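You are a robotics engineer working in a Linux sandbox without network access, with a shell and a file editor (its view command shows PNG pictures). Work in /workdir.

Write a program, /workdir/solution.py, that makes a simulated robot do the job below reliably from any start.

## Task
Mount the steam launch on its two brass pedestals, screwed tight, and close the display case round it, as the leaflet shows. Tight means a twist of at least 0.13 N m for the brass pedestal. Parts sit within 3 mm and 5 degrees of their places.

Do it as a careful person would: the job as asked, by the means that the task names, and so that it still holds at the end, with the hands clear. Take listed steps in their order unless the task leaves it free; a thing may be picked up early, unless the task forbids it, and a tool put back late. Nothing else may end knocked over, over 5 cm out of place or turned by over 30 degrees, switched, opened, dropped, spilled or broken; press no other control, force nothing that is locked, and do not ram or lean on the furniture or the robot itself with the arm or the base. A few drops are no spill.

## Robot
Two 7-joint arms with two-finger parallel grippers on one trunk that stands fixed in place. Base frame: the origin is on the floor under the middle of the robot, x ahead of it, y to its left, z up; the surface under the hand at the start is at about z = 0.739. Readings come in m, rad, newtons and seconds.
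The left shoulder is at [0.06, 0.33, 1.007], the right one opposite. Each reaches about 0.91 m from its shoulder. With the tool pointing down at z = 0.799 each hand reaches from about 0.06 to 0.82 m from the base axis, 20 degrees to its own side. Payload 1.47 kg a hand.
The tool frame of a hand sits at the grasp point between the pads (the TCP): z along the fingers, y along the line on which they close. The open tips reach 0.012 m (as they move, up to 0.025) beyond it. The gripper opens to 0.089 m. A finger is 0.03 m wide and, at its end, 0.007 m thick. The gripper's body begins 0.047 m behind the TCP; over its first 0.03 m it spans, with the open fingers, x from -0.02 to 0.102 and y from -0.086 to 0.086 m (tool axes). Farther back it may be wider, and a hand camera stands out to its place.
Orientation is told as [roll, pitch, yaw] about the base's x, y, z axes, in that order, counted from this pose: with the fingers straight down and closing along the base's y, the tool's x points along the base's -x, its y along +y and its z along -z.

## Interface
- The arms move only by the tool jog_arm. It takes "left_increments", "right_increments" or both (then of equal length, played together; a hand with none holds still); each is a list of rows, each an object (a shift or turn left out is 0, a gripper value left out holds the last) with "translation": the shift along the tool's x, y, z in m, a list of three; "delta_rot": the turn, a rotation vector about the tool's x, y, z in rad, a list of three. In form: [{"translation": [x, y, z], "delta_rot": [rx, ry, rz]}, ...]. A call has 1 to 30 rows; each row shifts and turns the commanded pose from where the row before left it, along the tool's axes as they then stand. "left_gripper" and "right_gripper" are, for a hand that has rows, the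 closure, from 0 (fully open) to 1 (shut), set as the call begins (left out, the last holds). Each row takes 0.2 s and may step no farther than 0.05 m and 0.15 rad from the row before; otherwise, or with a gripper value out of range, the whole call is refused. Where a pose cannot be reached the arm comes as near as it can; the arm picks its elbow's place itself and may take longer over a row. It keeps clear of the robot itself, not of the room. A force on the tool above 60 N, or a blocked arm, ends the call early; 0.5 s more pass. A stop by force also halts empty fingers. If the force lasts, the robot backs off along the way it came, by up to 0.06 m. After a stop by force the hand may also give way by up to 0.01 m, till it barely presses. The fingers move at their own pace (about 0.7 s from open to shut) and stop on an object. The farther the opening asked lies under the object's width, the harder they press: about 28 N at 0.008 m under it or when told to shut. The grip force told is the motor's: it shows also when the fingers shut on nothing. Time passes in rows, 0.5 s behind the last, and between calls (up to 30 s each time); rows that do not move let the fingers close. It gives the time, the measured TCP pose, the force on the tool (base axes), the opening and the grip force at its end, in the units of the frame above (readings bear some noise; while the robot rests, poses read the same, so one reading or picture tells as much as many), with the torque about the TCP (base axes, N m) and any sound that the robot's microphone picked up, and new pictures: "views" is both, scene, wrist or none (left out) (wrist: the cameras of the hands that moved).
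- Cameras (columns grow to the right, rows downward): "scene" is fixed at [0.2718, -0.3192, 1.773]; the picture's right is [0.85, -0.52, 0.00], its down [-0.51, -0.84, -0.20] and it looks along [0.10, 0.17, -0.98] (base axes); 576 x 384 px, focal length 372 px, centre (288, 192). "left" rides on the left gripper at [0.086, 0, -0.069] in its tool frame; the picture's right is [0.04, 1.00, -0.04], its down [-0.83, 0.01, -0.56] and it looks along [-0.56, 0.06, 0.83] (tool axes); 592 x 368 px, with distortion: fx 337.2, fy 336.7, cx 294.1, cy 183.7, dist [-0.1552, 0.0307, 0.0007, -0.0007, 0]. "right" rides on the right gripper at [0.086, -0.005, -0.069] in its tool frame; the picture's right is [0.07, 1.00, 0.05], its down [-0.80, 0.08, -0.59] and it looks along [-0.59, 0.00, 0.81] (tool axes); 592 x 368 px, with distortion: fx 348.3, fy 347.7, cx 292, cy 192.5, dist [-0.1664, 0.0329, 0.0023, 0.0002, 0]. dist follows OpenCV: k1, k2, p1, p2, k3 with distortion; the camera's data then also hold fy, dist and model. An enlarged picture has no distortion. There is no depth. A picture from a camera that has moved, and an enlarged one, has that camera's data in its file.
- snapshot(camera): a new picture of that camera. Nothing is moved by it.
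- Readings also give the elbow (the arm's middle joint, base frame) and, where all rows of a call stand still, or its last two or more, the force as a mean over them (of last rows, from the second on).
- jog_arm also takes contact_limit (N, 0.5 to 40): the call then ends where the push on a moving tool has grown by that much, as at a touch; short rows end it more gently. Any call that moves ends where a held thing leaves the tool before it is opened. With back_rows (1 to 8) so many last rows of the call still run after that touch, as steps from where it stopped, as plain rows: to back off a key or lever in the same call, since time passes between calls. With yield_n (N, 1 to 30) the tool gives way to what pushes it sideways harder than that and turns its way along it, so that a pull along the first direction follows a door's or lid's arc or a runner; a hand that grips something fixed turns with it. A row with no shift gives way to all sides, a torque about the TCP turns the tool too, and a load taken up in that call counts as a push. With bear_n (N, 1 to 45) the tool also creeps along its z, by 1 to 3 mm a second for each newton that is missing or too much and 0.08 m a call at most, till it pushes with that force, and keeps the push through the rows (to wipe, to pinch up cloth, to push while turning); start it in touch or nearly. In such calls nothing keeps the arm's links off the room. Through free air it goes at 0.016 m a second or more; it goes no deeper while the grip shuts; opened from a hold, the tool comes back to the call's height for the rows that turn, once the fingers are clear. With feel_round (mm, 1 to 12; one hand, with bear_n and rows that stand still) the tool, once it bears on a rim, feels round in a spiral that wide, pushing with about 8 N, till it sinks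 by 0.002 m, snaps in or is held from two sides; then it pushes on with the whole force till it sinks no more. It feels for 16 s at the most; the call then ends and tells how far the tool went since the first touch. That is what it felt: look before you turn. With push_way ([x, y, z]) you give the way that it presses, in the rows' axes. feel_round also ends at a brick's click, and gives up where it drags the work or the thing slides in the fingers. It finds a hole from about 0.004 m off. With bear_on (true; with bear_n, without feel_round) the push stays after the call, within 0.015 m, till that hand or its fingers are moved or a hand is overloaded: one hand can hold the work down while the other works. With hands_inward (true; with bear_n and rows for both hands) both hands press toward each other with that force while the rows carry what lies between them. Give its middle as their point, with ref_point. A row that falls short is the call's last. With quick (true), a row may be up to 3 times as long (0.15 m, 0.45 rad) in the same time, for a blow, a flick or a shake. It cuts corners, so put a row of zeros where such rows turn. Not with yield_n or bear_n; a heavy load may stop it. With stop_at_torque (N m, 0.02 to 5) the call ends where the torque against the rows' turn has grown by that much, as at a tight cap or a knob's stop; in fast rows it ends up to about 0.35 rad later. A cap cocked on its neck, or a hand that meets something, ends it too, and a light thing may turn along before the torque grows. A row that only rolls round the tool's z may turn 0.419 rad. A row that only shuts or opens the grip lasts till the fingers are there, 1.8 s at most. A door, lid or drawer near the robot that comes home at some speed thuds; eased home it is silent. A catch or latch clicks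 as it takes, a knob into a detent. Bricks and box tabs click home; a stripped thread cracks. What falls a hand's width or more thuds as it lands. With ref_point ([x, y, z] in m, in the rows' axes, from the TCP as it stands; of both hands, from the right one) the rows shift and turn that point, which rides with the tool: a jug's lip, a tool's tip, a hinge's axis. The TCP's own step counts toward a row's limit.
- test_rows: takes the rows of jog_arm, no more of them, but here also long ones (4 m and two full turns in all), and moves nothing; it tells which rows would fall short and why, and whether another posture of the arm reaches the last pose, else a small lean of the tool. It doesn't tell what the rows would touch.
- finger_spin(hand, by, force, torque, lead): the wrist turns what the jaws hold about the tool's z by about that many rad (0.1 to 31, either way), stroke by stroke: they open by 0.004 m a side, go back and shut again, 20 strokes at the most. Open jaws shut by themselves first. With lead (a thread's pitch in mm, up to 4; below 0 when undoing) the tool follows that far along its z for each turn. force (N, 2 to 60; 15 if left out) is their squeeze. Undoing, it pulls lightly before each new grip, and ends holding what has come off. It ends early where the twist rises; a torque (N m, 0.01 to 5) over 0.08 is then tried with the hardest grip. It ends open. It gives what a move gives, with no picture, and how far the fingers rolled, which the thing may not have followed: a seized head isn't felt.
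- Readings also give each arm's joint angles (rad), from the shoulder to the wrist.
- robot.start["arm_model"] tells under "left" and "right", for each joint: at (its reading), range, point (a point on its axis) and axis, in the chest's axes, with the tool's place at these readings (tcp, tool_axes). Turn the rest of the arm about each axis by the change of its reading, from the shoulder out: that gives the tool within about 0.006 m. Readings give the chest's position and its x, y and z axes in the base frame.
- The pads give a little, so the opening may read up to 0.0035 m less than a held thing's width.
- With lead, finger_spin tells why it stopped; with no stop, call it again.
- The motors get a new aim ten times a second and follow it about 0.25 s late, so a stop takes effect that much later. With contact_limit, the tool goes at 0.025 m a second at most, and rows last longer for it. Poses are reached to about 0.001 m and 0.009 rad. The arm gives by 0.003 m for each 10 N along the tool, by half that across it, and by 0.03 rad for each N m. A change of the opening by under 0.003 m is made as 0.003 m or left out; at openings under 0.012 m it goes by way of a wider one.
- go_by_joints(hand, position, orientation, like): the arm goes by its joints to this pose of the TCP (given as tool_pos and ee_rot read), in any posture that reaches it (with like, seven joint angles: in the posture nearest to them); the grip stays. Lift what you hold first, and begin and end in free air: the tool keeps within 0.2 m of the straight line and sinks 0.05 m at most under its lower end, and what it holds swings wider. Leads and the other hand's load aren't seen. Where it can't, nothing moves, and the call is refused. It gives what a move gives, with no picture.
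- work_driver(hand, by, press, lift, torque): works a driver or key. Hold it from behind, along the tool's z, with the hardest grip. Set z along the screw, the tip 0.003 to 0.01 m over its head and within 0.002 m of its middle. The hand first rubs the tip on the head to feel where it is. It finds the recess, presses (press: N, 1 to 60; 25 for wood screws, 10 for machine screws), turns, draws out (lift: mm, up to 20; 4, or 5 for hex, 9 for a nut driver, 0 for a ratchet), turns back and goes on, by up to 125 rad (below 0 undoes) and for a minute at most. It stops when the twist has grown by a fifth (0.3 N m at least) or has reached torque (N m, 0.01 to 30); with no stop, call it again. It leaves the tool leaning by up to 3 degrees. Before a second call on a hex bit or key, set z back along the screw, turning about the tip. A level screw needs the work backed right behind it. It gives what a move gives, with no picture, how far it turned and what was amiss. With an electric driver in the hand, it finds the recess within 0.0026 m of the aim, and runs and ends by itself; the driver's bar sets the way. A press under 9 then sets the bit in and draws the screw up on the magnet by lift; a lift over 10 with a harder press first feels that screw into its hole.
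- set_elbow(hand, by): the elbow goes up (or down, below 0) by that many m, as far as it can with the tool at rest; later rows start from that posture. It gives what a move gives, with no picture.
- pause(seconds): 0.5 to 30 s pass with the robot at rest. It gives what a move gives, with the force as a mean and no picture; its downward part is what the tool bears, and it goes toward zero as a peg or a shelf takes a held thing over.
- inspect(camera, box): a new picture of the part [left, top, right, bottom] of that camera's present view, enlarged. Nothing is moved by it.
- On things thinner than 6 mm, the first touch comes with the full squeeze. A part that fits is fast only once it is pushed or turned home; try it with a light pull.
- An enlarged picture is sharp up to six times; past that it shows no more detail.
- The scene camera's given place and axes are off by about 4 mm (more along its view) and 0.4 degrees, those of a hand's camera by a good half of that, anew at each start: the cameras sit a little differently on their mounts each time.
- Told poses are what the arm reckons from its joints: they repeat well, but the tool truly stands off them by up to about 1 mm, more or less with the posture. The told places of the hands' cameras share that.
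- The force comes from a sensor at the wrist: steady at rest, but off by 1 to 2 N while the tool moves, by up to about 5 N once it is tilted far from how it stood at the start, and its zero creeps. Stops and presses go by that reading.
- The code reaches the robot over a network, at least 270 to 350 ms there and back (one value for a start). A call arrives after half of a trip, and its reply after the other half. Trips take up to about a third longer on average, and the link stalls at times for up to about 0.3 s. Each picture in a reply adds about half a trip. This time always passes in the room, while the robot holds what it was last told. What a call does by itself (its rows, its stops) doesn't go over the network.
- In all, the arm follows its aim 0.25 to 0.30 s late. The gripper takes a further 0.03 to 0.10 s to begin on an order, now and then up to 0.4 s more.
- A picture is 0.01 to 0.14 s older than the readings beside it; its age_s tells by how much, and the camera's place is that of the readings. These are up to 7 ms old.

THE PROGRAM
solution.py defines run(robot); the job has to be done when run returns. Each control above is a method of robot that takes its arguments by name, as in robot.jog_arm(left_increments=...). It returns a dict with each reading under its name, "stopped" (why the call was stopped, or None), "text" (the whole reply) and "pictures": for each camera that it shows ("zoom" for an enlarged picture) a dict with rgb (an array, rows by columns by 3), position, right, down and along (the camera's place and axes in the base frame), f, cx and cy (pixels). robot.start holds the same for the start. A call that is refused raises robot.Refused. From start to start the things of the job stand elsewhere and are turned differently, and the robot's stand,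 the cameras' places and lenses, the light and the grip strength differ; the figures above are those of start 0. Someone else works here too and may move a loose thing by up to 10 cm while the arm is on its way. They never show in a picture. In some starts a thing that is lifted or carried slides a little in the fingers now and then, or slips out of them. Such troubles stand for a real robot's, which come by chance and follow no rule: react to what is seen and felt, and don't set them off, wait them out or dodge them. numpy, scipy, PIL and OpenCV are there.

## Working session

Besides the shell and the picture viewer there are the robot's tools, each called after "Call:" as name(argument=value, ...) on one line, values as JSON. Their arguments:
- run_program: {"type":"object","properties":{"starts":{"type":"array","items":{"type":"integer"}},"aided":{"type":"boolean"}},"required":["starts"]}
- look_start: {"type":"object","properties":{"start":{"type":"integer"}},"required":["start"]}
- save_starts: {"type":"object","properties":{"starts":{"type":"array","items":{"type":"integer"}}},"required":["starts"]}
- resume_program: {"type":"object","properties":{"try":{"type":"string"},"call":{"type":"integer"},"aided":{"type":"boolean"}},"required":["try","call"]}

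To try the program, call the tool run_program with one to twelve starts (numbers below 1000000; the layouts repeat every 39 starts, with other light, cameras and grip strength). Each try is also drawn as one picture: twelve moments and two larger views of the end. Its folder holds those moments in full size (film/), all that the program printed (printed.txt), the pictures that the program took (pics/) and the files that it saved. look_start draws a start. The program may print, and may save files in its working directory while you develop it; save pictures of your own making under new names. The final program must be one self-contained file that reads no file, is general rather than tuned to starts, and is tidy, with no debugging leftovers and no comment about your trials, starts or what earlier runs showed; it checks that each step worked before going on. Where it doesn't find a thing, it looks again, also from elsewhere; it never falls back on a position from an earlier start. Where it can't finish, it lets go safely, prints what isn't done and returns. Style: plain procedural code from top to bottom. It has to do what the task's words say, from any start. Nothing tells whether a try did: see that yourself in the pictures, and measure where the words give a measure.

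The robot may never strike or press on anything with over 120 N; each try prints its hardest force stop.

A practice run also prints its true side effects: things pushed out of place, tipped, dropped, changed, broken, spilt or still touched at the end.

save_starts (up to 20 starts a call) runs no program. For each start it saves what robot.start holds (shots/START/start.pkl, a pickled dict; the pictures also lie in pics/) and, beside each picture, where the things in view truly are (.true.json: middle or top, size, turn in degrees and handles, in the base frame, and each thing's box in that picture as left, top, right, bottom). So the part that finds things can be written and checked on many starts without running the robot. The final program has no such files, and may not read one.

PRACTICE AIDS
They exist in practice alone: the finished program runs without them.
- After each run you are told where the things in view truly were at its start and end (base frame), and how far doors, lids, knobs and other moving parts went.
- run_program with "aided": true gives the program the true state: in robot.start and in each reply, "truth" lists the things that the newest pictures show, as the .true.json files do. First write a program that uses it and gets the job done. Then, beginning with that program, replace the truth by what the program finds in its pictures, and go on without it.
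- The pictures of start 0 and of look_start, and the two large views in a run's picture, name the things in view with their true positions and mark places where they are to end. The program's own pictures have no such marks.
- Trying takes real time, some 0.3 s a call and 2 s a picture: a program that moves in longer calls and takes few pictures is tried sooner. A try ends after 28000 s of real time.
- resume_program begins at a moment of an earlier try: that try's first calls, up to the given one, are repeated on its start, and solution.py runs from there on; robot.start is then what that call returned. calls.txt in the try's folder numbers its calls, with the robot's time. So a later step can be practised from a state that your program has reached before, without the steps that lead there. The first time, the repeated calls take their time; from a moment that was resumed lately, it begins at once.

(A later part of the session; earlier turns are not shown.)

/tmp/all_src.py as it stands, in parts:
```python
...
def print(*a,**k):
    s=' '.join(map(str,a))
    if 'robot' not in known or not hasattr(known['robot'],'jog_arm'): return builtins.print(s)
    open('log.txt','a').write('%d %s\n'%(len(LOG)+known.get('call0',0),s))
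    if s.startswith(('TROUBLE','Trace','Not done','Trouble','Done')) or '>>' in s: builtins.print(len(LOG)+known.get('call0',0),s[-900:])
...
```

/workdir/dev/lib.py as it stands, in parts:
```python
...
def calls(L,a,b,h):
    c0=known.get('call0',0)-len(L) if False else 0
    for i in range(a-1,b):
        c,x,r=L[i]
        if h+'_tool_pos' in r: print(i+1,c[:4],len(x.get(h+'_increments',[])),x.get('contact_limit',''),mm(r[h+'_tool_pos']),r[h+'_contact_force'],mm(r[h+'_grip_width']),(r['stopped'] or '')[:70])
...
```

View /tmp/ends.png

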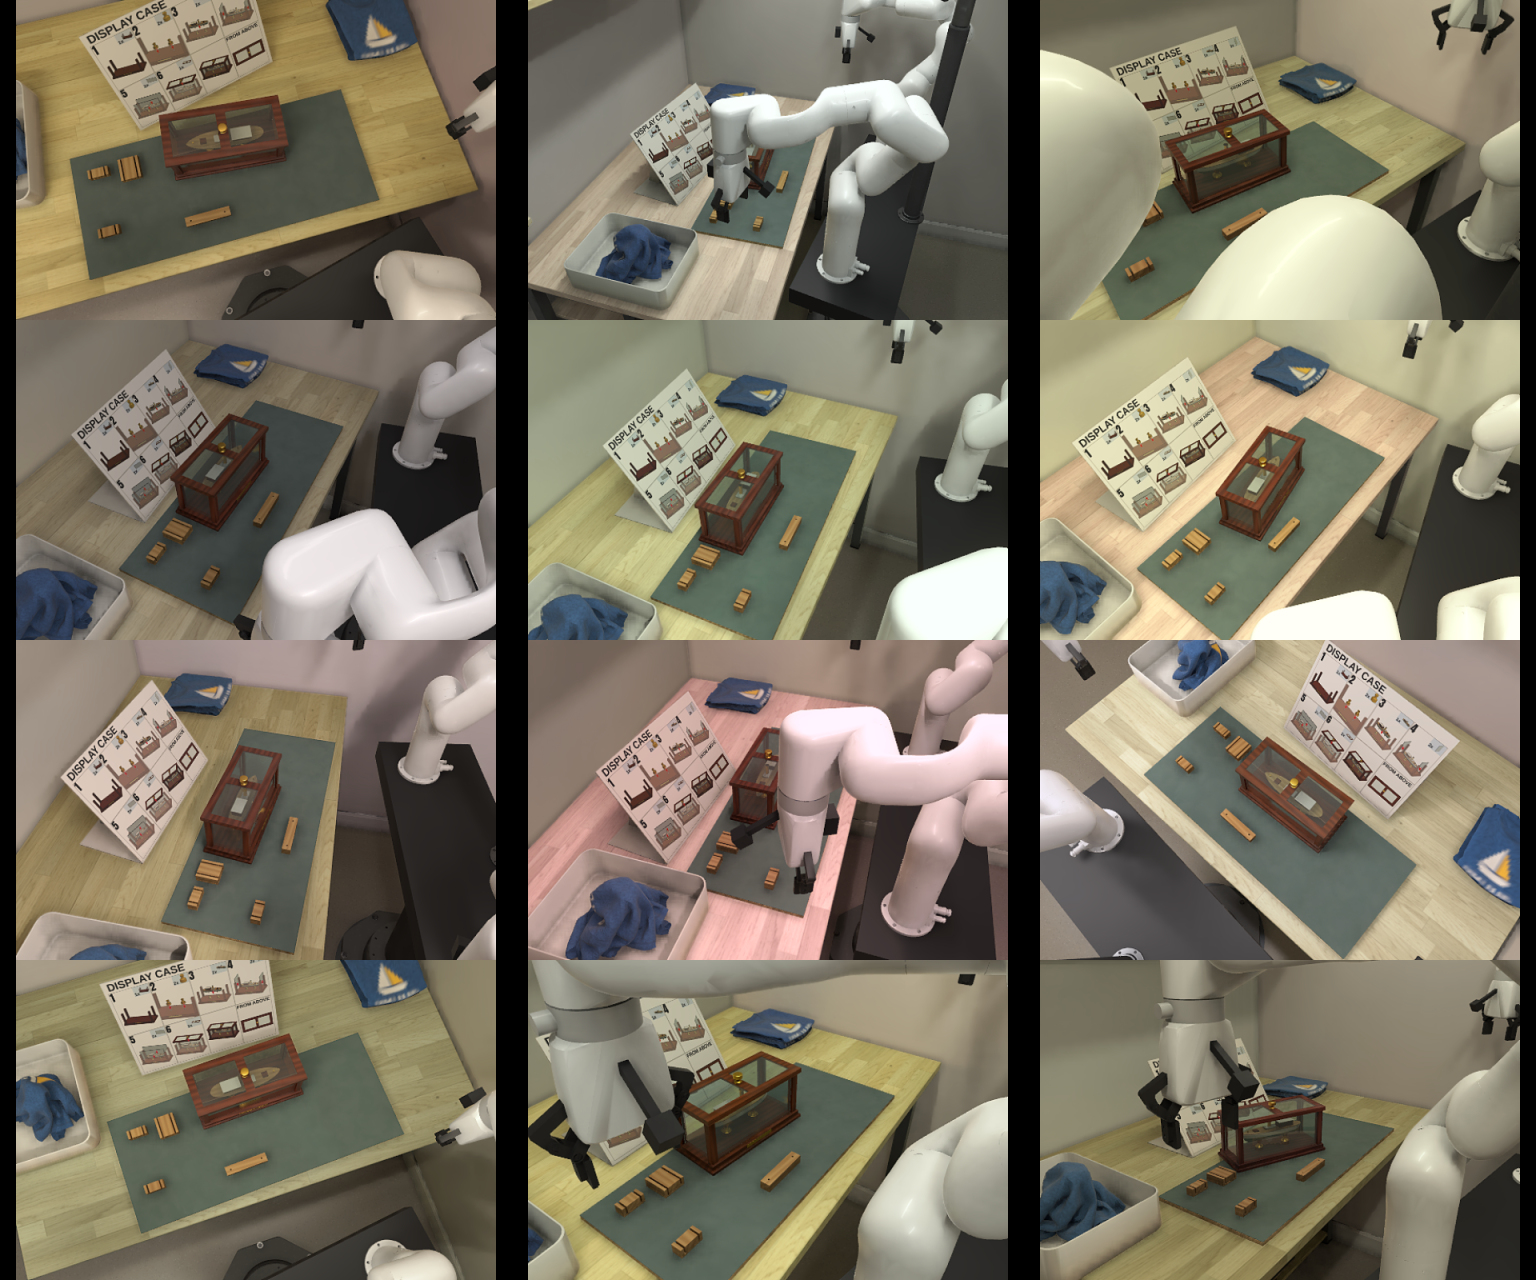

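Call:
run_program(starts=[161], aided=false)

```text
start 161: the simulator could not run this start; take another
```

```bash
cd /workdir/dev; cmp ../solution.py solution_065.keep && python3 - <<'E'
import glob,itertools
for r in sorted(glob.glob('/workdir/runs/065_start*')):
    L=[l.split() for l in open(r+'/calls.txt')]
    out=[]
    for k,g in itertools.groupby(L,key=lambda l:l[3]):
        g=list(g)
        if k=='jog_arm' and len(g)>=20: out.append((int(g[-1][0])-2,len(g)))
    print(r[-12:],out)
E
cat > ../solution.py <<'E'
def run(robot):
    print([(h, robot.start[h + "_wrist_torque"][2], robot.start[h + "_grip_width"]) for h in ("left", "right")])
E
```

```text
065_start174 [(219, 33), (289, 32)]
065_start175 [(96, 20), (164, 33), (240, 30)]
065_start176 [(130, 30), (244, 39)]
065_start177 [(155, 53), (249, 51)]
065_start178 [(124, 32), (176, 33)]
065_start179 [(202, 55), (414, 30)]
065_start180 [(140, 38), (214, 37)]
065_start181 [(223, 35), (296, 33)]
065_start182 [(133, 32), (200, 29)]
065_start183 [(124, 35), (216, 58)]
065_start184 [(130, 37), (205, 36)]
065_start185 [(212, 36), (269, 47)]
```

```bash
cd /workdir; cat solution.py; wc -l dev/solution_065.keep; cmp dev/solution_065.keep runs/065_start174/solution.py && echo "kept copy is the one that ran"
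```

```text
def run(robot):
    print([(h, robot.start[h + "_wrist_torque"][2], robot.start[h + "_grip_width"]) for h in ("left", "right")])
2552 dev/solution_065.keep
kept copy is the one that ran
```

Call:
resume_program(try="065_start174", call=289)

```text
start 174: the program ran to its end; ended at 767 s after 0 calls; force stops 0; side effects: pedestal is still touched; picture: runs/067_start174/film.png
truly, at the start (base frame, m): display case base middle [0.566, -0.107, 0.824], turned 72.0 degrees; model steam launch middle [0.399, 0.119, 0.795], turned -143.0 degrees; display case lid middle [0.422, -0.398, 0.771], turned -80.0 degrees; long pane middle [0.587, 0.26, 0.817], turned -13.0 degrees; short pane middle [0.635, 0.163, 0.817], turned -13.0 degrees; long pane middle [0.579, 0.225, 0.817], turned -13.0 degrees; short pane middle [0.627, 0.13, 0.817], turned -13.0 degrees; brass pedestal middle [0.341, -0.103, 0.768], turned -68.0 degrees; brass pedestal middle [0.437, -0.177, 0.768], turned 42.0 degrees; display case project board middle [0.494, -0.055, 0.76], turned -103.0 degrees
truly, at the end (base frame, m): display case base middle [0.567, -0.107, 0.824], turned 72.0 degrees; model steam launch middle [0.399, 0.119, 0.795], turned -143.0 degrees; display case lid middle [0.422, -0.398, 0.771], turned -80.0 degrees; long pane middle [0.587, 0.26, 0.817], turned -13.0 degrees; short pane middle [0.635, 0.164, 0.817], turned -13.0 degrees; long pane middle [0.579, 0.225, 0.817], turned -13.0 degrees; short pane middle [0.627, 0.13, 0.817], turned -13.0 degrees; brass pedestal middle [0.553, -0.149, 0.793], turned 39.0 degrees; brass pedestal middle [0.58, -0.065, 0.793], turned 171.0 degrees; display case project board middle [0.494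, -0.055, 0.76], turned -103.0 degrees; display case leaflet middle [0.824, -0.126, 0.876], turned -89.0 degrees
[('left', 0.3, 0.0248), ('right', -0.02, 0.0367)]
```

Call:
resume_program(try="065_start175", call=240)

```text
start 175: the program ran to its end; ended at 615 s after 0 calls; force stops 0; side effects: pedestal is still touched; picture: runs/068_start175/film.png
truly, at the start (base frame, m): display case base middle [0.516, -0.007, 0.825], turned -77.0 degrees; model steam launch middle [0.363, 0.046, 0.803], turned 101.0 degrees; display case lid middle [0.501, -0.266, 0.775], turned -160.0 degrees; long pane middle [0.42, 0.326, 0.814], turned 11.0 degrees; short pane middle [0.498, 0.252, 0.818], turned 11.0 degrees; long pane middle [0.425, 0.285, 0.818], turned 11.0 degrees; short pane middle [0.504, 0.22, 0.818], turned 11.0 degrees; brass pedestal middle [0.275, -0.039, 0.759], turned -152.0 degrees; brass pedestal middle [0.434, -0.155, 0.771], turned 38.0 degrees; display case project board middle [0.457, 0.006, 0.764], turned -79.0 degrees; display case leaflet middle [0.754, 0.101, 0.881], turned -88.0 degrees
truly, at the end (base frame, m): display case base middle [0.516, -0.006, 0.825], turned -77.0 degrees; model steam launch middle [0.364, 0.046, 0.803], turned 101.0 degrees; display case lid middle [0.501, -0.266, 0.775], turned -160.0 degrees; long pane middle [0.42, 0.316, 0.818], turned 11.0 degrees; short pane middle [0.498, 0.253, 0.818], turned 11.0 degrees; long pane middle [0.425, 0.284, 0.818], turned 11.0 degrees; short pane middle [0.504, 0.22, 0.818], turned 11.0 degrees; brass pedestal middle [0.526, -0.048, 0.795], turned -76.0 degrees; display case project board middle [0.458, 0.006, 0.764], turned -79.0 degrees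; display case leaflet middle [0.754, 0.101, 0.881], turned -88.0 degrees
[('left', 0.3, 0.0235), ('right', -0.01, 0.0888)]
```

Call:
resume_program(try="065_start176", call=244)

```text
start 176: the program ran to its end; ended at 647 s after 0 calls; force stops 0; side effects: pedestal is still touched; picture: runs/069_start176/film.png
truly, at the start (base frame, m): display case base middle [0.565, 0.037, 0.808], turned 88.0 degrees; model steam launch middle [0.338, 0.192, 0.781], turned -85.0 degrees; display case lid middle [0.453, -0.324, 0.758], turned 68.0 degrees; long pane middle [0.492, 0.361, 0.801], turned 3.0 degrees; short pane middle [0.562, 0.284, 0.801], turned 3.0 degrees; long pane middle [0.494, 0.327, 0.801], turned 3.0 degrees; short pane middle [0.564, 0.251, 0.801], turned 3.0 degrees; brass pedestal middle [0.409, -0.013, 0.754], turned -18.0 degrees; brass pedestal middle [0.427, -0.148, 0.754], turned -62.0 degrees; display case project board middle [0.489, 0.045, 0.747], turned -87.0 degrees
truly, at the end (base frame, m): display case base middle [0.568, 0.037, 0.808], turned 88.0 degrees; model steam launch middle [0.361, 0.145, 0.764], turned -99.0 degrees; display case lid middle [0.454, -0.324, 0.758], turned 68.0 degrees; long pane middle [0.493, 0.361, 0.801], turned 3.0 degrees; short pane middle [0.562, 0.285, 0.801], turned 3.0 degrees; long pane middle [0.494, 0.327, 0.801], turned 3.0 degrees; short pane middle [0.564, 0.251, 0.801], turned 3.0 degrees; brass pedestal middle [0.566, -0.005, 0.778], turned 123.0 degrees; brass pedestal middle [0.569, 0.08, 0.778], turned -105.0 degrees; display case project board middle [0.489, 0.045, 0.747], turned -87.0 degrees; display case leaflet middle [0.836, -0.005, 0.864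], turned -79.0 degrees
[('left', 0.01, 0.0888), ('right', 0.25, 0.024)]
```

Call:
resume_program(try="065_start177", call=249)

```text
start 177: the program ran to its end; ended at 615 s after 0 calls; force stops 0; side effects: pedestal is still touched; picture: runs/070_start177/film.png
truly, at the start (base frame, m): display case base middle [0.586, -0.057, 0.816], turned -103.0 degrees; model steam launch middle [0.429, 0.083, 0.77], turned -128.0 degrees; display case lid middle [0.439, -0.395, 0.764], turned 154.0 degrees; long pane middle [0.609, 0.26, 0.809], turned -12.0 degrees; short pane middle [0.66, 0.166, 0.809], turned -12.0 degrees; long pane middle [0.602, 0.226, 0.809], turned -12.0 degrees; short pane middle [0.653, 0.131, 0.809], turned -12.0 degrees; brass pedestal middle [0.339, -0.032, 0.747], turned 169.0 degrees; brass pedestal middle [0.447, -0.203, 0.76], turned 20.0 degrees; display case project board middle [0.524, -0.056, 0.753], turned -102.0 degrees
truly, at the end (base frame, m): display case base middle [0.585, -0.054, 0.816], turned -104.0 degrees; model steam launch middle [0.429, 0.075, 0.77], turned -128.0 degrees; display case lid middle [0.436, -0.402, 0.764], turned 154.0 degrees; long pane middle [0.609, 0.245, 0.809], turned -12.0 degrees; short pane middle [0.659, 0.151, 0.809], turned -12.0 degrees; long pane middle [0.602, 0.21, 0.809], turned -12.0 degrees; short pane middle [0.651, 0.117, 0.809], turned -12.0 degrees; brass pedestal middle [0.596, -0.011, 0.785], turned 160.0 degrees; brass pedestal middle [0.575, -0.097, 0.785], turned 25.0 degrees; display case project board middle [0.522, -0.067, 0.753], turned -102.0 degrees; display case leaflet middle [0.816, -0.105, 0.869], turned -100.0 degrees
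[('left', 0.0, 0.0888), ('right', 0.31, 0.0248)]
```

Call:
resume_program(try="065_start178", call=176)

```text
start 178: the program ran to its end; ended at 496 s after 0 calls; force stops 0; side effects: pedestal is still touched; picture: runs/071_start178/film.png
truly, at the start (base frame, m): display case base middle [0.659, -0.076, 0.819], turned 80.0 degrees; model steam launch middle [0.486, 0.03, 0.791], turned 95.0 degrees; display case lid middle [0.562, -0.414, 0.769], turned -34.0 degrees; long pane middle [0.66, 0.214, 0.812], turned -10.0 degrees; short pane middle [0.711, 0.123, 0.812], turned -10.0 degrees; long pane middle [0.654, 0.18, 0.812], turned -10.0 degrees; short pane middle [0.705, 0.09, 0.812], turned -10.0 degrees; brass pedestal middle [0.438, -0.123, 0.765], turned -66.0 degrees; brass pedestal middle [0.472, -0.238, 0.768], turned 161.0 degrees
truly, at the end (base frame, m): display case base middle [0.659, -0.077, 0.819], turned 80.0 degrees; model steam launch middle [0.486, 0.03, 0.791], turned 95.0 degrees; display case lid middle [0.563, -0.414, 0.769], turned -34.0 degrees; long pane middle [0.66, 0.214, 0.812], turned -10.0 degrees; short pane middle [0.711, 0.123, 0.812], turned -10.0 degrees; long pane middle [0.654, 0.179, 0.812], turned -10.0 degrees; short pane middle [0.705, 0.091, 0.812], turned -10.0 degrees; brass pedestal middle [0.666, -0.035, 0.789], turned -26.0 degrees; brass pedestal middle [0.651, -0.119, 0.789], turned 169.0 degrees; display case project board middle [0.587, -0.094, 0.758], turned -100.0 degrees; display case leaflet middle [0.899, -0.187, 0.875], turned -98.0 degrees
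[('left', -0.02, 0.036), ('right', 0.23, 0.024)]
```

Call:
resume_program(try="065_start179", call=414)

```text
start 179: the program ran to its end; ended at 1044 s after 0 calls; force stops 0; side effects: pedestal is still touched; picture: runs/072_start179/film.png
truly, at the start (base frame, m): display case base middle [0.606, -0.022, 0.816], turned -93.0 degrees; model steam launch middle [0.478, 0.143, 0.772], turned -139.0 degrees; display case lid middle [0.517, -0.326, 0.766], turned -92.0 degrees; long pane middle [0.658, 0.302, 0.809], turned -14.0 degrees; short pane middle [0.709, 0.224, 0.805], turned -4.0 degrees; long pane middle [0.65, 0.27, 0.809], turned -14.0 degrees; short pane middle [0.695, 0.178, 0.809], turned -14.0 degrees; brass pedestal middle [0.394, 0.022, 0.752], turned -32.0 degrees; brass pedestal middle [0.448, -0.108, 0.766], turned -103.0 degrees; display case project board middle [0.566, 0.004, 0.755], turned -104.0 degrees
truly, at the end (base frame, m): display case base middle [0.606, -0.023, 0.816], turned -93.0 degrees; model steam launch middle [0.478, 0.143, 0.772], turned -139.0 degrees; display case lid middle [0.517, -0.326, 0.766], turned -92.0 degrees; long pane middle [0.658, 0.301, 0.809], turned -14.0 degrees; short pane middle [0.705, 0.21, 0.809], turned -14.0 degrees; long pane middle [0.65, 0.269, 0.809], turned -14.0 degrees; short pane middle [0.695, 0.178, 0.809], turned -14.0 degrees; display case project board middle [0.566, 0.004, 0.755], turned -104.0 degrees; display case leaflet middle [0.918, -0.003, 0.872], turned -99.0 degrees
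[('left', 0.32, 0.0236), ('right', -0.04, 0.0888)]
```

Call:
resume_program(try="065_start180", call=214)

```text
start 180: the program ran to its end; ended at 599 s after 0 calls; force stops 0; side effects: pedestal is still touched; picture: runs/073_start180/film.png
truly, at the start (base frame, m): display case base middle [0.582, -0.105, 0.812], turned -105.0 degrees; model steam launch middle [0.455, 0.006, 0.789], turned -117.0 degrees; display case lid middle [0.49, -0.352, 0.761], turned 177.0 degrees; long pane middle [0.61, 0.191, 0.805], turned -11.0 degrees; short pane middle [0.66, 0.099, 0.805], turned -11.0 degrees; long pane middle [0.603, 0.158, 0.805], turned -11.0 degrees; short pane middle [0.653, 0.066, 0.805], turned -11.0 degrees; brass pedestal middle [0.381, -0.17, 0.757], turned 88.0 degrees; brass pedestal middle [0.433, -0.25, 0.757], turned 13.0 degrees; display case project board middle [0.531, -0.116, 0.75], turned -101.0 degrees
truly, at the end (base frame, m): display case base middle [0.582, -0.105, 0.812], turned -105.0 degrees; model steam launch middle [0.455, 0.006, 0.789], turned -117.0 degrees; display case lid middle [0.49, -0.352, 0.761], turned 177.0 degrees; long pane middle [0.61, 0.191, 0.805], turned -11.0 degrees; short pane middle [0.66, 0.1, 0.805], turned -11.0 degrees; long pane middle [0.603, 0.157, 0.805], turned -11.0 degrees; short pane middle [0.653, 0.067, 0.805], turned -11.0 degrees; display case project board middle [0.531, -0.116, 0.75], turned -101.0 degrees; display case leaflet middle [0.868, -0.173, 0.867], turned -106.0 degrees
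[('left', 0.4, 0.0239), ('right', 0.01, 0.0888)]
```

Call:
resume_program(try="065_start181", call=296)

```text
start 181: the program ran to its end; ended at 716 s after 0 calls; force stops 0; side effects: pedestal is still touched; picture: runs/074_start181/film.png
truly, at the start (base frame, m): display case base middle [0.501, 0.03, 0.822], turned 89.0 degrees; model steam launch middle [0.346, 0.25, 0.793], turned -2.0 degrees; display case lid middle [0.45, -0.313, 0.77], turned -178.0 degrees; long pane middle [0.47, 0.364, 0.814], turned -1.0 degrees; short pane middle [0.529, 0.295, 0.811], turned -6.0 degrees; long pane middle [0.47, 0.329, 0.814], turned -1.0 degrees; short pane middle [0.536, 0.247, 0.814], turned -1.0 degrees; brass pedestal middle [0.307, -0.046, 0.767], turned 44.0 degrees; brass pedestal middle [0.345, -0.09, 0.767], turned -4.0 degrees; display case project board middle [0.447, 0.044, 0.759], turned -91.0 degrees; display case leaflet middle [0.746, 0.154, 0.876], turned -95.0 degrees; blue club t-shirt middle [0.686, 0.568, 0.782], its own corners (two of the hem, then the upper outer ends) [[0.69, 0.648, 0.749], [0.708, 0.573, 0.749], [0.587, 0.551, 0.748], [0.758, 0.629, 0.75]], the middle of its top edge [0.633, 0.475, 0.749], 17% lying open
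truly, at the end (base frame, m): display case base middle [0.502, 0.03, 0.822], turned 89.0 degrees; model steam launch middle [0.346, 0.25, 0.793], turned -2.0 degrees; display case lid middle [0.45, -0.313, 0.77], turned -178.0 degrees; long pane middle [0.471, 0.364, 0.814], turned -1.0 degrees; short pane middle [0.538, 0.283, 0.814], turned -1.0 degrees; long pane middle [0.47, 0.328, 0.814], turned -1.0 degrees; short pane middle [0.536, 0.247, 0.814], turned -1.0 degrees; brass pedestal middle [0.502, 0.073, 0.791], turned -37.0 degrees; display case project board middle [0.447, 0.044, 0.759], turned -91.0 degrees; display case leaflet middle [0.746, 0.154, 0.876], turned -95.0 degrees
[('left', 0.31, 0.0243), ('right', 0.0, 0.0888)]
```

Call:
resume_program(try="065_start182", call=200)

```text
start 182: the program ran to its end; ended at 536 s after 0 calls; force stops 0; side effects: pedestal is still touched; picture: runs/075_start182/film.png
truly, at the start (base frame, m): display case base middle [0.49, 0.009, 0.816], turned 95.0 degrees; model steam launch middle [0.288, 0.136, 0.77], turned -144.0 degrees; display case lid middle [0.403, -0.317, 0.764], turned -85.0 degrees; long pane middle [0.429, 0.337, 0.809], turned 3.0 degrees; short pane middle [0.5, 0.259, 0.809], turned 3.0 degrees; long pane middle [0.431, 0.303, 0.809], turned 3.0 degrees; short pane middle [0.502, 0.224, 0.809], turned 3.0 degrees; brass pedestal middle [0.245, -0.017, 0.749], turned -118.0 degrees; brass pedestal middle [0.399, -0.14, 0.761], turned 30.0 degrees; display case project board middle [0.427, 0.016, 0.753], turned -87.0 degrees; display case leaflet middle [0.749, -0.004, 0.87], turned -91.0 degrees
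truly, at the end (base frame, m): display case base middle [0.491, 0.01, 0.816], turned 95.0 degrees; model steam launch middle [0.288, 0.136, 0.77], turned -144.0 degrees; display case lid middle [0.403, -0.317, 0.764], turned -85.0 degrees; long pane middle [0.429, 0.337, 0.809], turned 3.0 degrees; short pane middle [0.501, 0.26, 0.809], turned 3.0 degrees; long pane middle [0.431, 0.302, 0.809], turned 3.0 degrees; short pane middle [0.502, 0.226, 0.809], turned 3.0 degrees; brass pedestal middle [0.495, -0.033, 0.785], turned -98.0 degrees; brass pedestal middle [0.487, 0.053, 0.785], turned -151.0 degrees; display case project board middle [0.427, 0.016, 0.753], turned -87.0 degrees; display case leaflet middle [0.749, -0.004, 0.87], turned -91.0 degrees; blue club t-shirt middle [0.63, 0.564, 0.776], its own corners (two of the hem, then the upper outer ends) [[0.63, 0.644, 0.743], [0.653, 0.57, 0.742], [0.533, 0.541, 0.742], [0.699, 0.629, 0.744]], the middle of its top edge [0.583, 0.468, 0.743], 17% lying open; laundry basket middle [0.62, 0.572, 0.783], turned -176.0 degrees
[('left', 0.02, 0.0364), ('right', 0.2, 0.0241)]
```

Call:
resume_program(try="065_start183", call=216)

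```text
start 183: the program ran to its end; ended at 554 s after 0 calls; force stops 0; side effects: pedestal is still touched; picture: runs/076_start183/film.png
truly, at the start (base frame, m): display case base middle [0.655, -0.192, 0.828], turned -96.0 degrees; model steam launch middle [0.419, -0.031, 0.782], turned -124.0 degrees; display case lid middle [0.547, -0.5, 0.775], turned 152.0 degrees; long pane middle [0.593, 0.159, 0.82], turned -5.0 degrees; short pane middle [0.655, 0.07, 0.82], turned -5.0 degrees; long pane middle [0.59, 0.124, 0.82], turned -5.0 degrees; short pane middle [0.652, 0.035, 0.82], turned -5.0 degrees; brass pedestal middle [0.535, -0.193, 0.771], turned -65.0 degrees; brass pedestal middle [0.497, -0.305, 0.771], turned -39.0 degrees; display case project board middle [0.545, -0.169, 0.763], turned -95.0 degrees
truly, at the end (base frame, m): display case base middle [0.656, -0.192, 0.828], turned -95.0 degrees; model steam launch middle [0.419, -0.031, 0.782], turned -125.0 degrees; display case lid middle [0.547, -0.5, 0.775], turned 152.0 degrees; long pane middle [0.594, 0.158, 0.82], turned -5.0 degrees; short pane middle [0.656, 0.071, 0.82], turned -5.0 degrees; long pane middle [0.59, 0.123, 0.82], turned -5.0 degrees; short pane middle [0.652, 0.035, 0.82], turned -5.0 degrees; brass pedestal middle [0.652, -0.237, 0.796], turned 29.0 degrees; brass pedestal middle [0.66, -0.148, 0.796], turned -50.0 degrees; display case project board middle [0.545, -0.169, 0.763], turned -95.0 degrees; display case leaflet middle [0.895, -0.161, 0.879], turned -98.0 degrees
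[('left', -0.01, 0.0888), ('right', 0.68, 0.0252)]
```

Call:
resume_program(try="065_start184", call=205)

```text
start 184: the program ran to its end; ended at 551 s after 0 calls; force stops 0; side effects: pedestal is still touched; picture: runs/077_start184/film.png
truly, at the start (base frame, m): display case base middle [0.571, 0.175, 0.821], turned -84.0 degrees; model steam launch middle [0.342, 0.21, 0.793], turned -68.0 degrees; display case lid middle [0.566, -0.128, 0.77], turned 43.0 degrees; long pane middle [0.449, 0.479, 0.814], turned 12.0 degrees; short pane middle [0.532, 0.414, 0.814], turned 12.0 degrees; long pane middle [0.456, 0.446, 0.814], turned 12.0 degrees; short pane middle [0.539, 0.382, 0.814], turned 12.0 degrees; brass pedestal middle [0.385, 0.03, 0.766], turned 34.0 degrees; brass pedestal middle [0.482, -0.013, 0.766], turned -49.0 degrees; display case project board middle [0.499, 0.163, 0.759], turned -78.0 degrees
truly, at the end (base frame, m): display case base middle [0.572, 0.175, 0.821], turned -84.0 degrees; model steam launch middle [0.342, 0.21, 0.793], turned -68.0 degrees; display case lid middle [0.566, -0.128, 0.77], turned 43.0 degrees; long pane middle [0.449, 0.478, 0.814], turned 12.0 degrees; short pane middle [0.532, 0.415, 0.814], turned 12.0 degrees; long pane middle [0.457, 0.445, 0.814], turned 12.0 degrees; short pane middle [0.539, 0.382, 0.814], turned 12.0 degrees; brass pedestal middle [0.567, 0.218, 0.791], turned 43.0 degrees; brass pedestal middle [0.576, 0.132, 0.791], turned 90.0 degrees; display case project board middle [0.499, 0.163, 0.759], turned -78.0 degrees; display case leaflet middle [0.811, 0.269, 0.876], turned -77.0 degrees
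[('left', 0.28, 0.024), ('right', 0.01, 0.0363)]
```

Call:
resume_program(try="065_start185", call=269)

```text
start 185: the program ran to its end; ended at 756 s after 0 calls; force stops 0; side effects: pedestal is still touched; picture: runs/078_start185/film.png
truly, at the start (base frame, m): display case base middle [0.655, 0.058, 0.815], turned 76.0 degrees; model steam launch middle [0.494, 0.069, 0.793], turned 101.0 degrees; display case lid middle [0.605, -0.307, 0.764], turned -65.0 degrees; long pane middle [0.546, 0.341, 0.808], turned 11.0 degrees; short pane middle [0.609, 0.285, 0.804], turned 27.0 degrees; long pane middle [0.552, 0.308, 0.808], turned 11.0 degrees; short pane middle [0.632, 0.242, 0.808], turned 11.0 degrees; brass pedestal middle [0.442, -0.075, 0.753], turned -149.0 degrees; brass pedestal middle [0.724, -0.139, 0.761], turned -13.0 degrees; display case project board middle [0.588, 0.03, 0.754], turned -79.0 degrees
truly, at the end (base frame, m): display case base middle [0.655, 0.057, 0.815], turned 76.0 degrees; model steam launch middle [0.495, 0.069, 0.793], turned 101.0 degrees; display case lid middle [0.605, -0.307, 0.764], turned -65.0 degrees; long pane middle [0.546, 0.34, 0.808], turned 11.0 degrees; short pane middle [0.621, 0.276, 0.808], turned 11.0 degrees; long pane middle [0.553, 0.307, 0.808], turned 11.0 degrees; short pane middle [0.632, 0.244, 0.808], turned 11.0 degrees; brass pedestal middle [0.665, 0.098, 0.785], turned 124.0 degrees; brass pedestal middle [0.644, 0.016, 0.785], turned 30.0 degrees; display case project board middle [0.589, 0.03, 0.754], turned -79.0 degrees; display case leaflet middle [0.937, 0.046, 0.87], turned -78.0 degrees
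[('left', 0.25, 0.0236), ('right', 0.0, 0.036)]
```

```bash
cd /workdir; cp dev/solution_065.keep solution.py; for r in runs/065_start*; do cmp solution.py $r/solution.py || echo DIFFERS $r; done; python3 -c "import solution; print(solution.run)"; wc -l solution.py; grep -c "DEV\|checkpoint\|open(" solution.py; tail -12 solution.py
```

```text
<function run at 0x7fc0301be160>
2552 solution.py
0

def run(robot):
    wake(robot)
    steps = [(survey,), (secure_panes,), (mount_pair, "pedestal", mount_pedestal), (mount_launch, "launch"),
             (check_board,), (mount_pair, "short pane", mount_pane), (mount_pair, "long pane", mount_pane),
             (mount_lid, "lid")]
    for step in steps:
        if not insist(*step):
            break
    clear_hands()
    missing = [name for name in PARTS if name not in known["mounted"]]
    print("Not done, still to be mounted: " + ", ".join(missing) if missing else "Done: the launch is in its case.")
```

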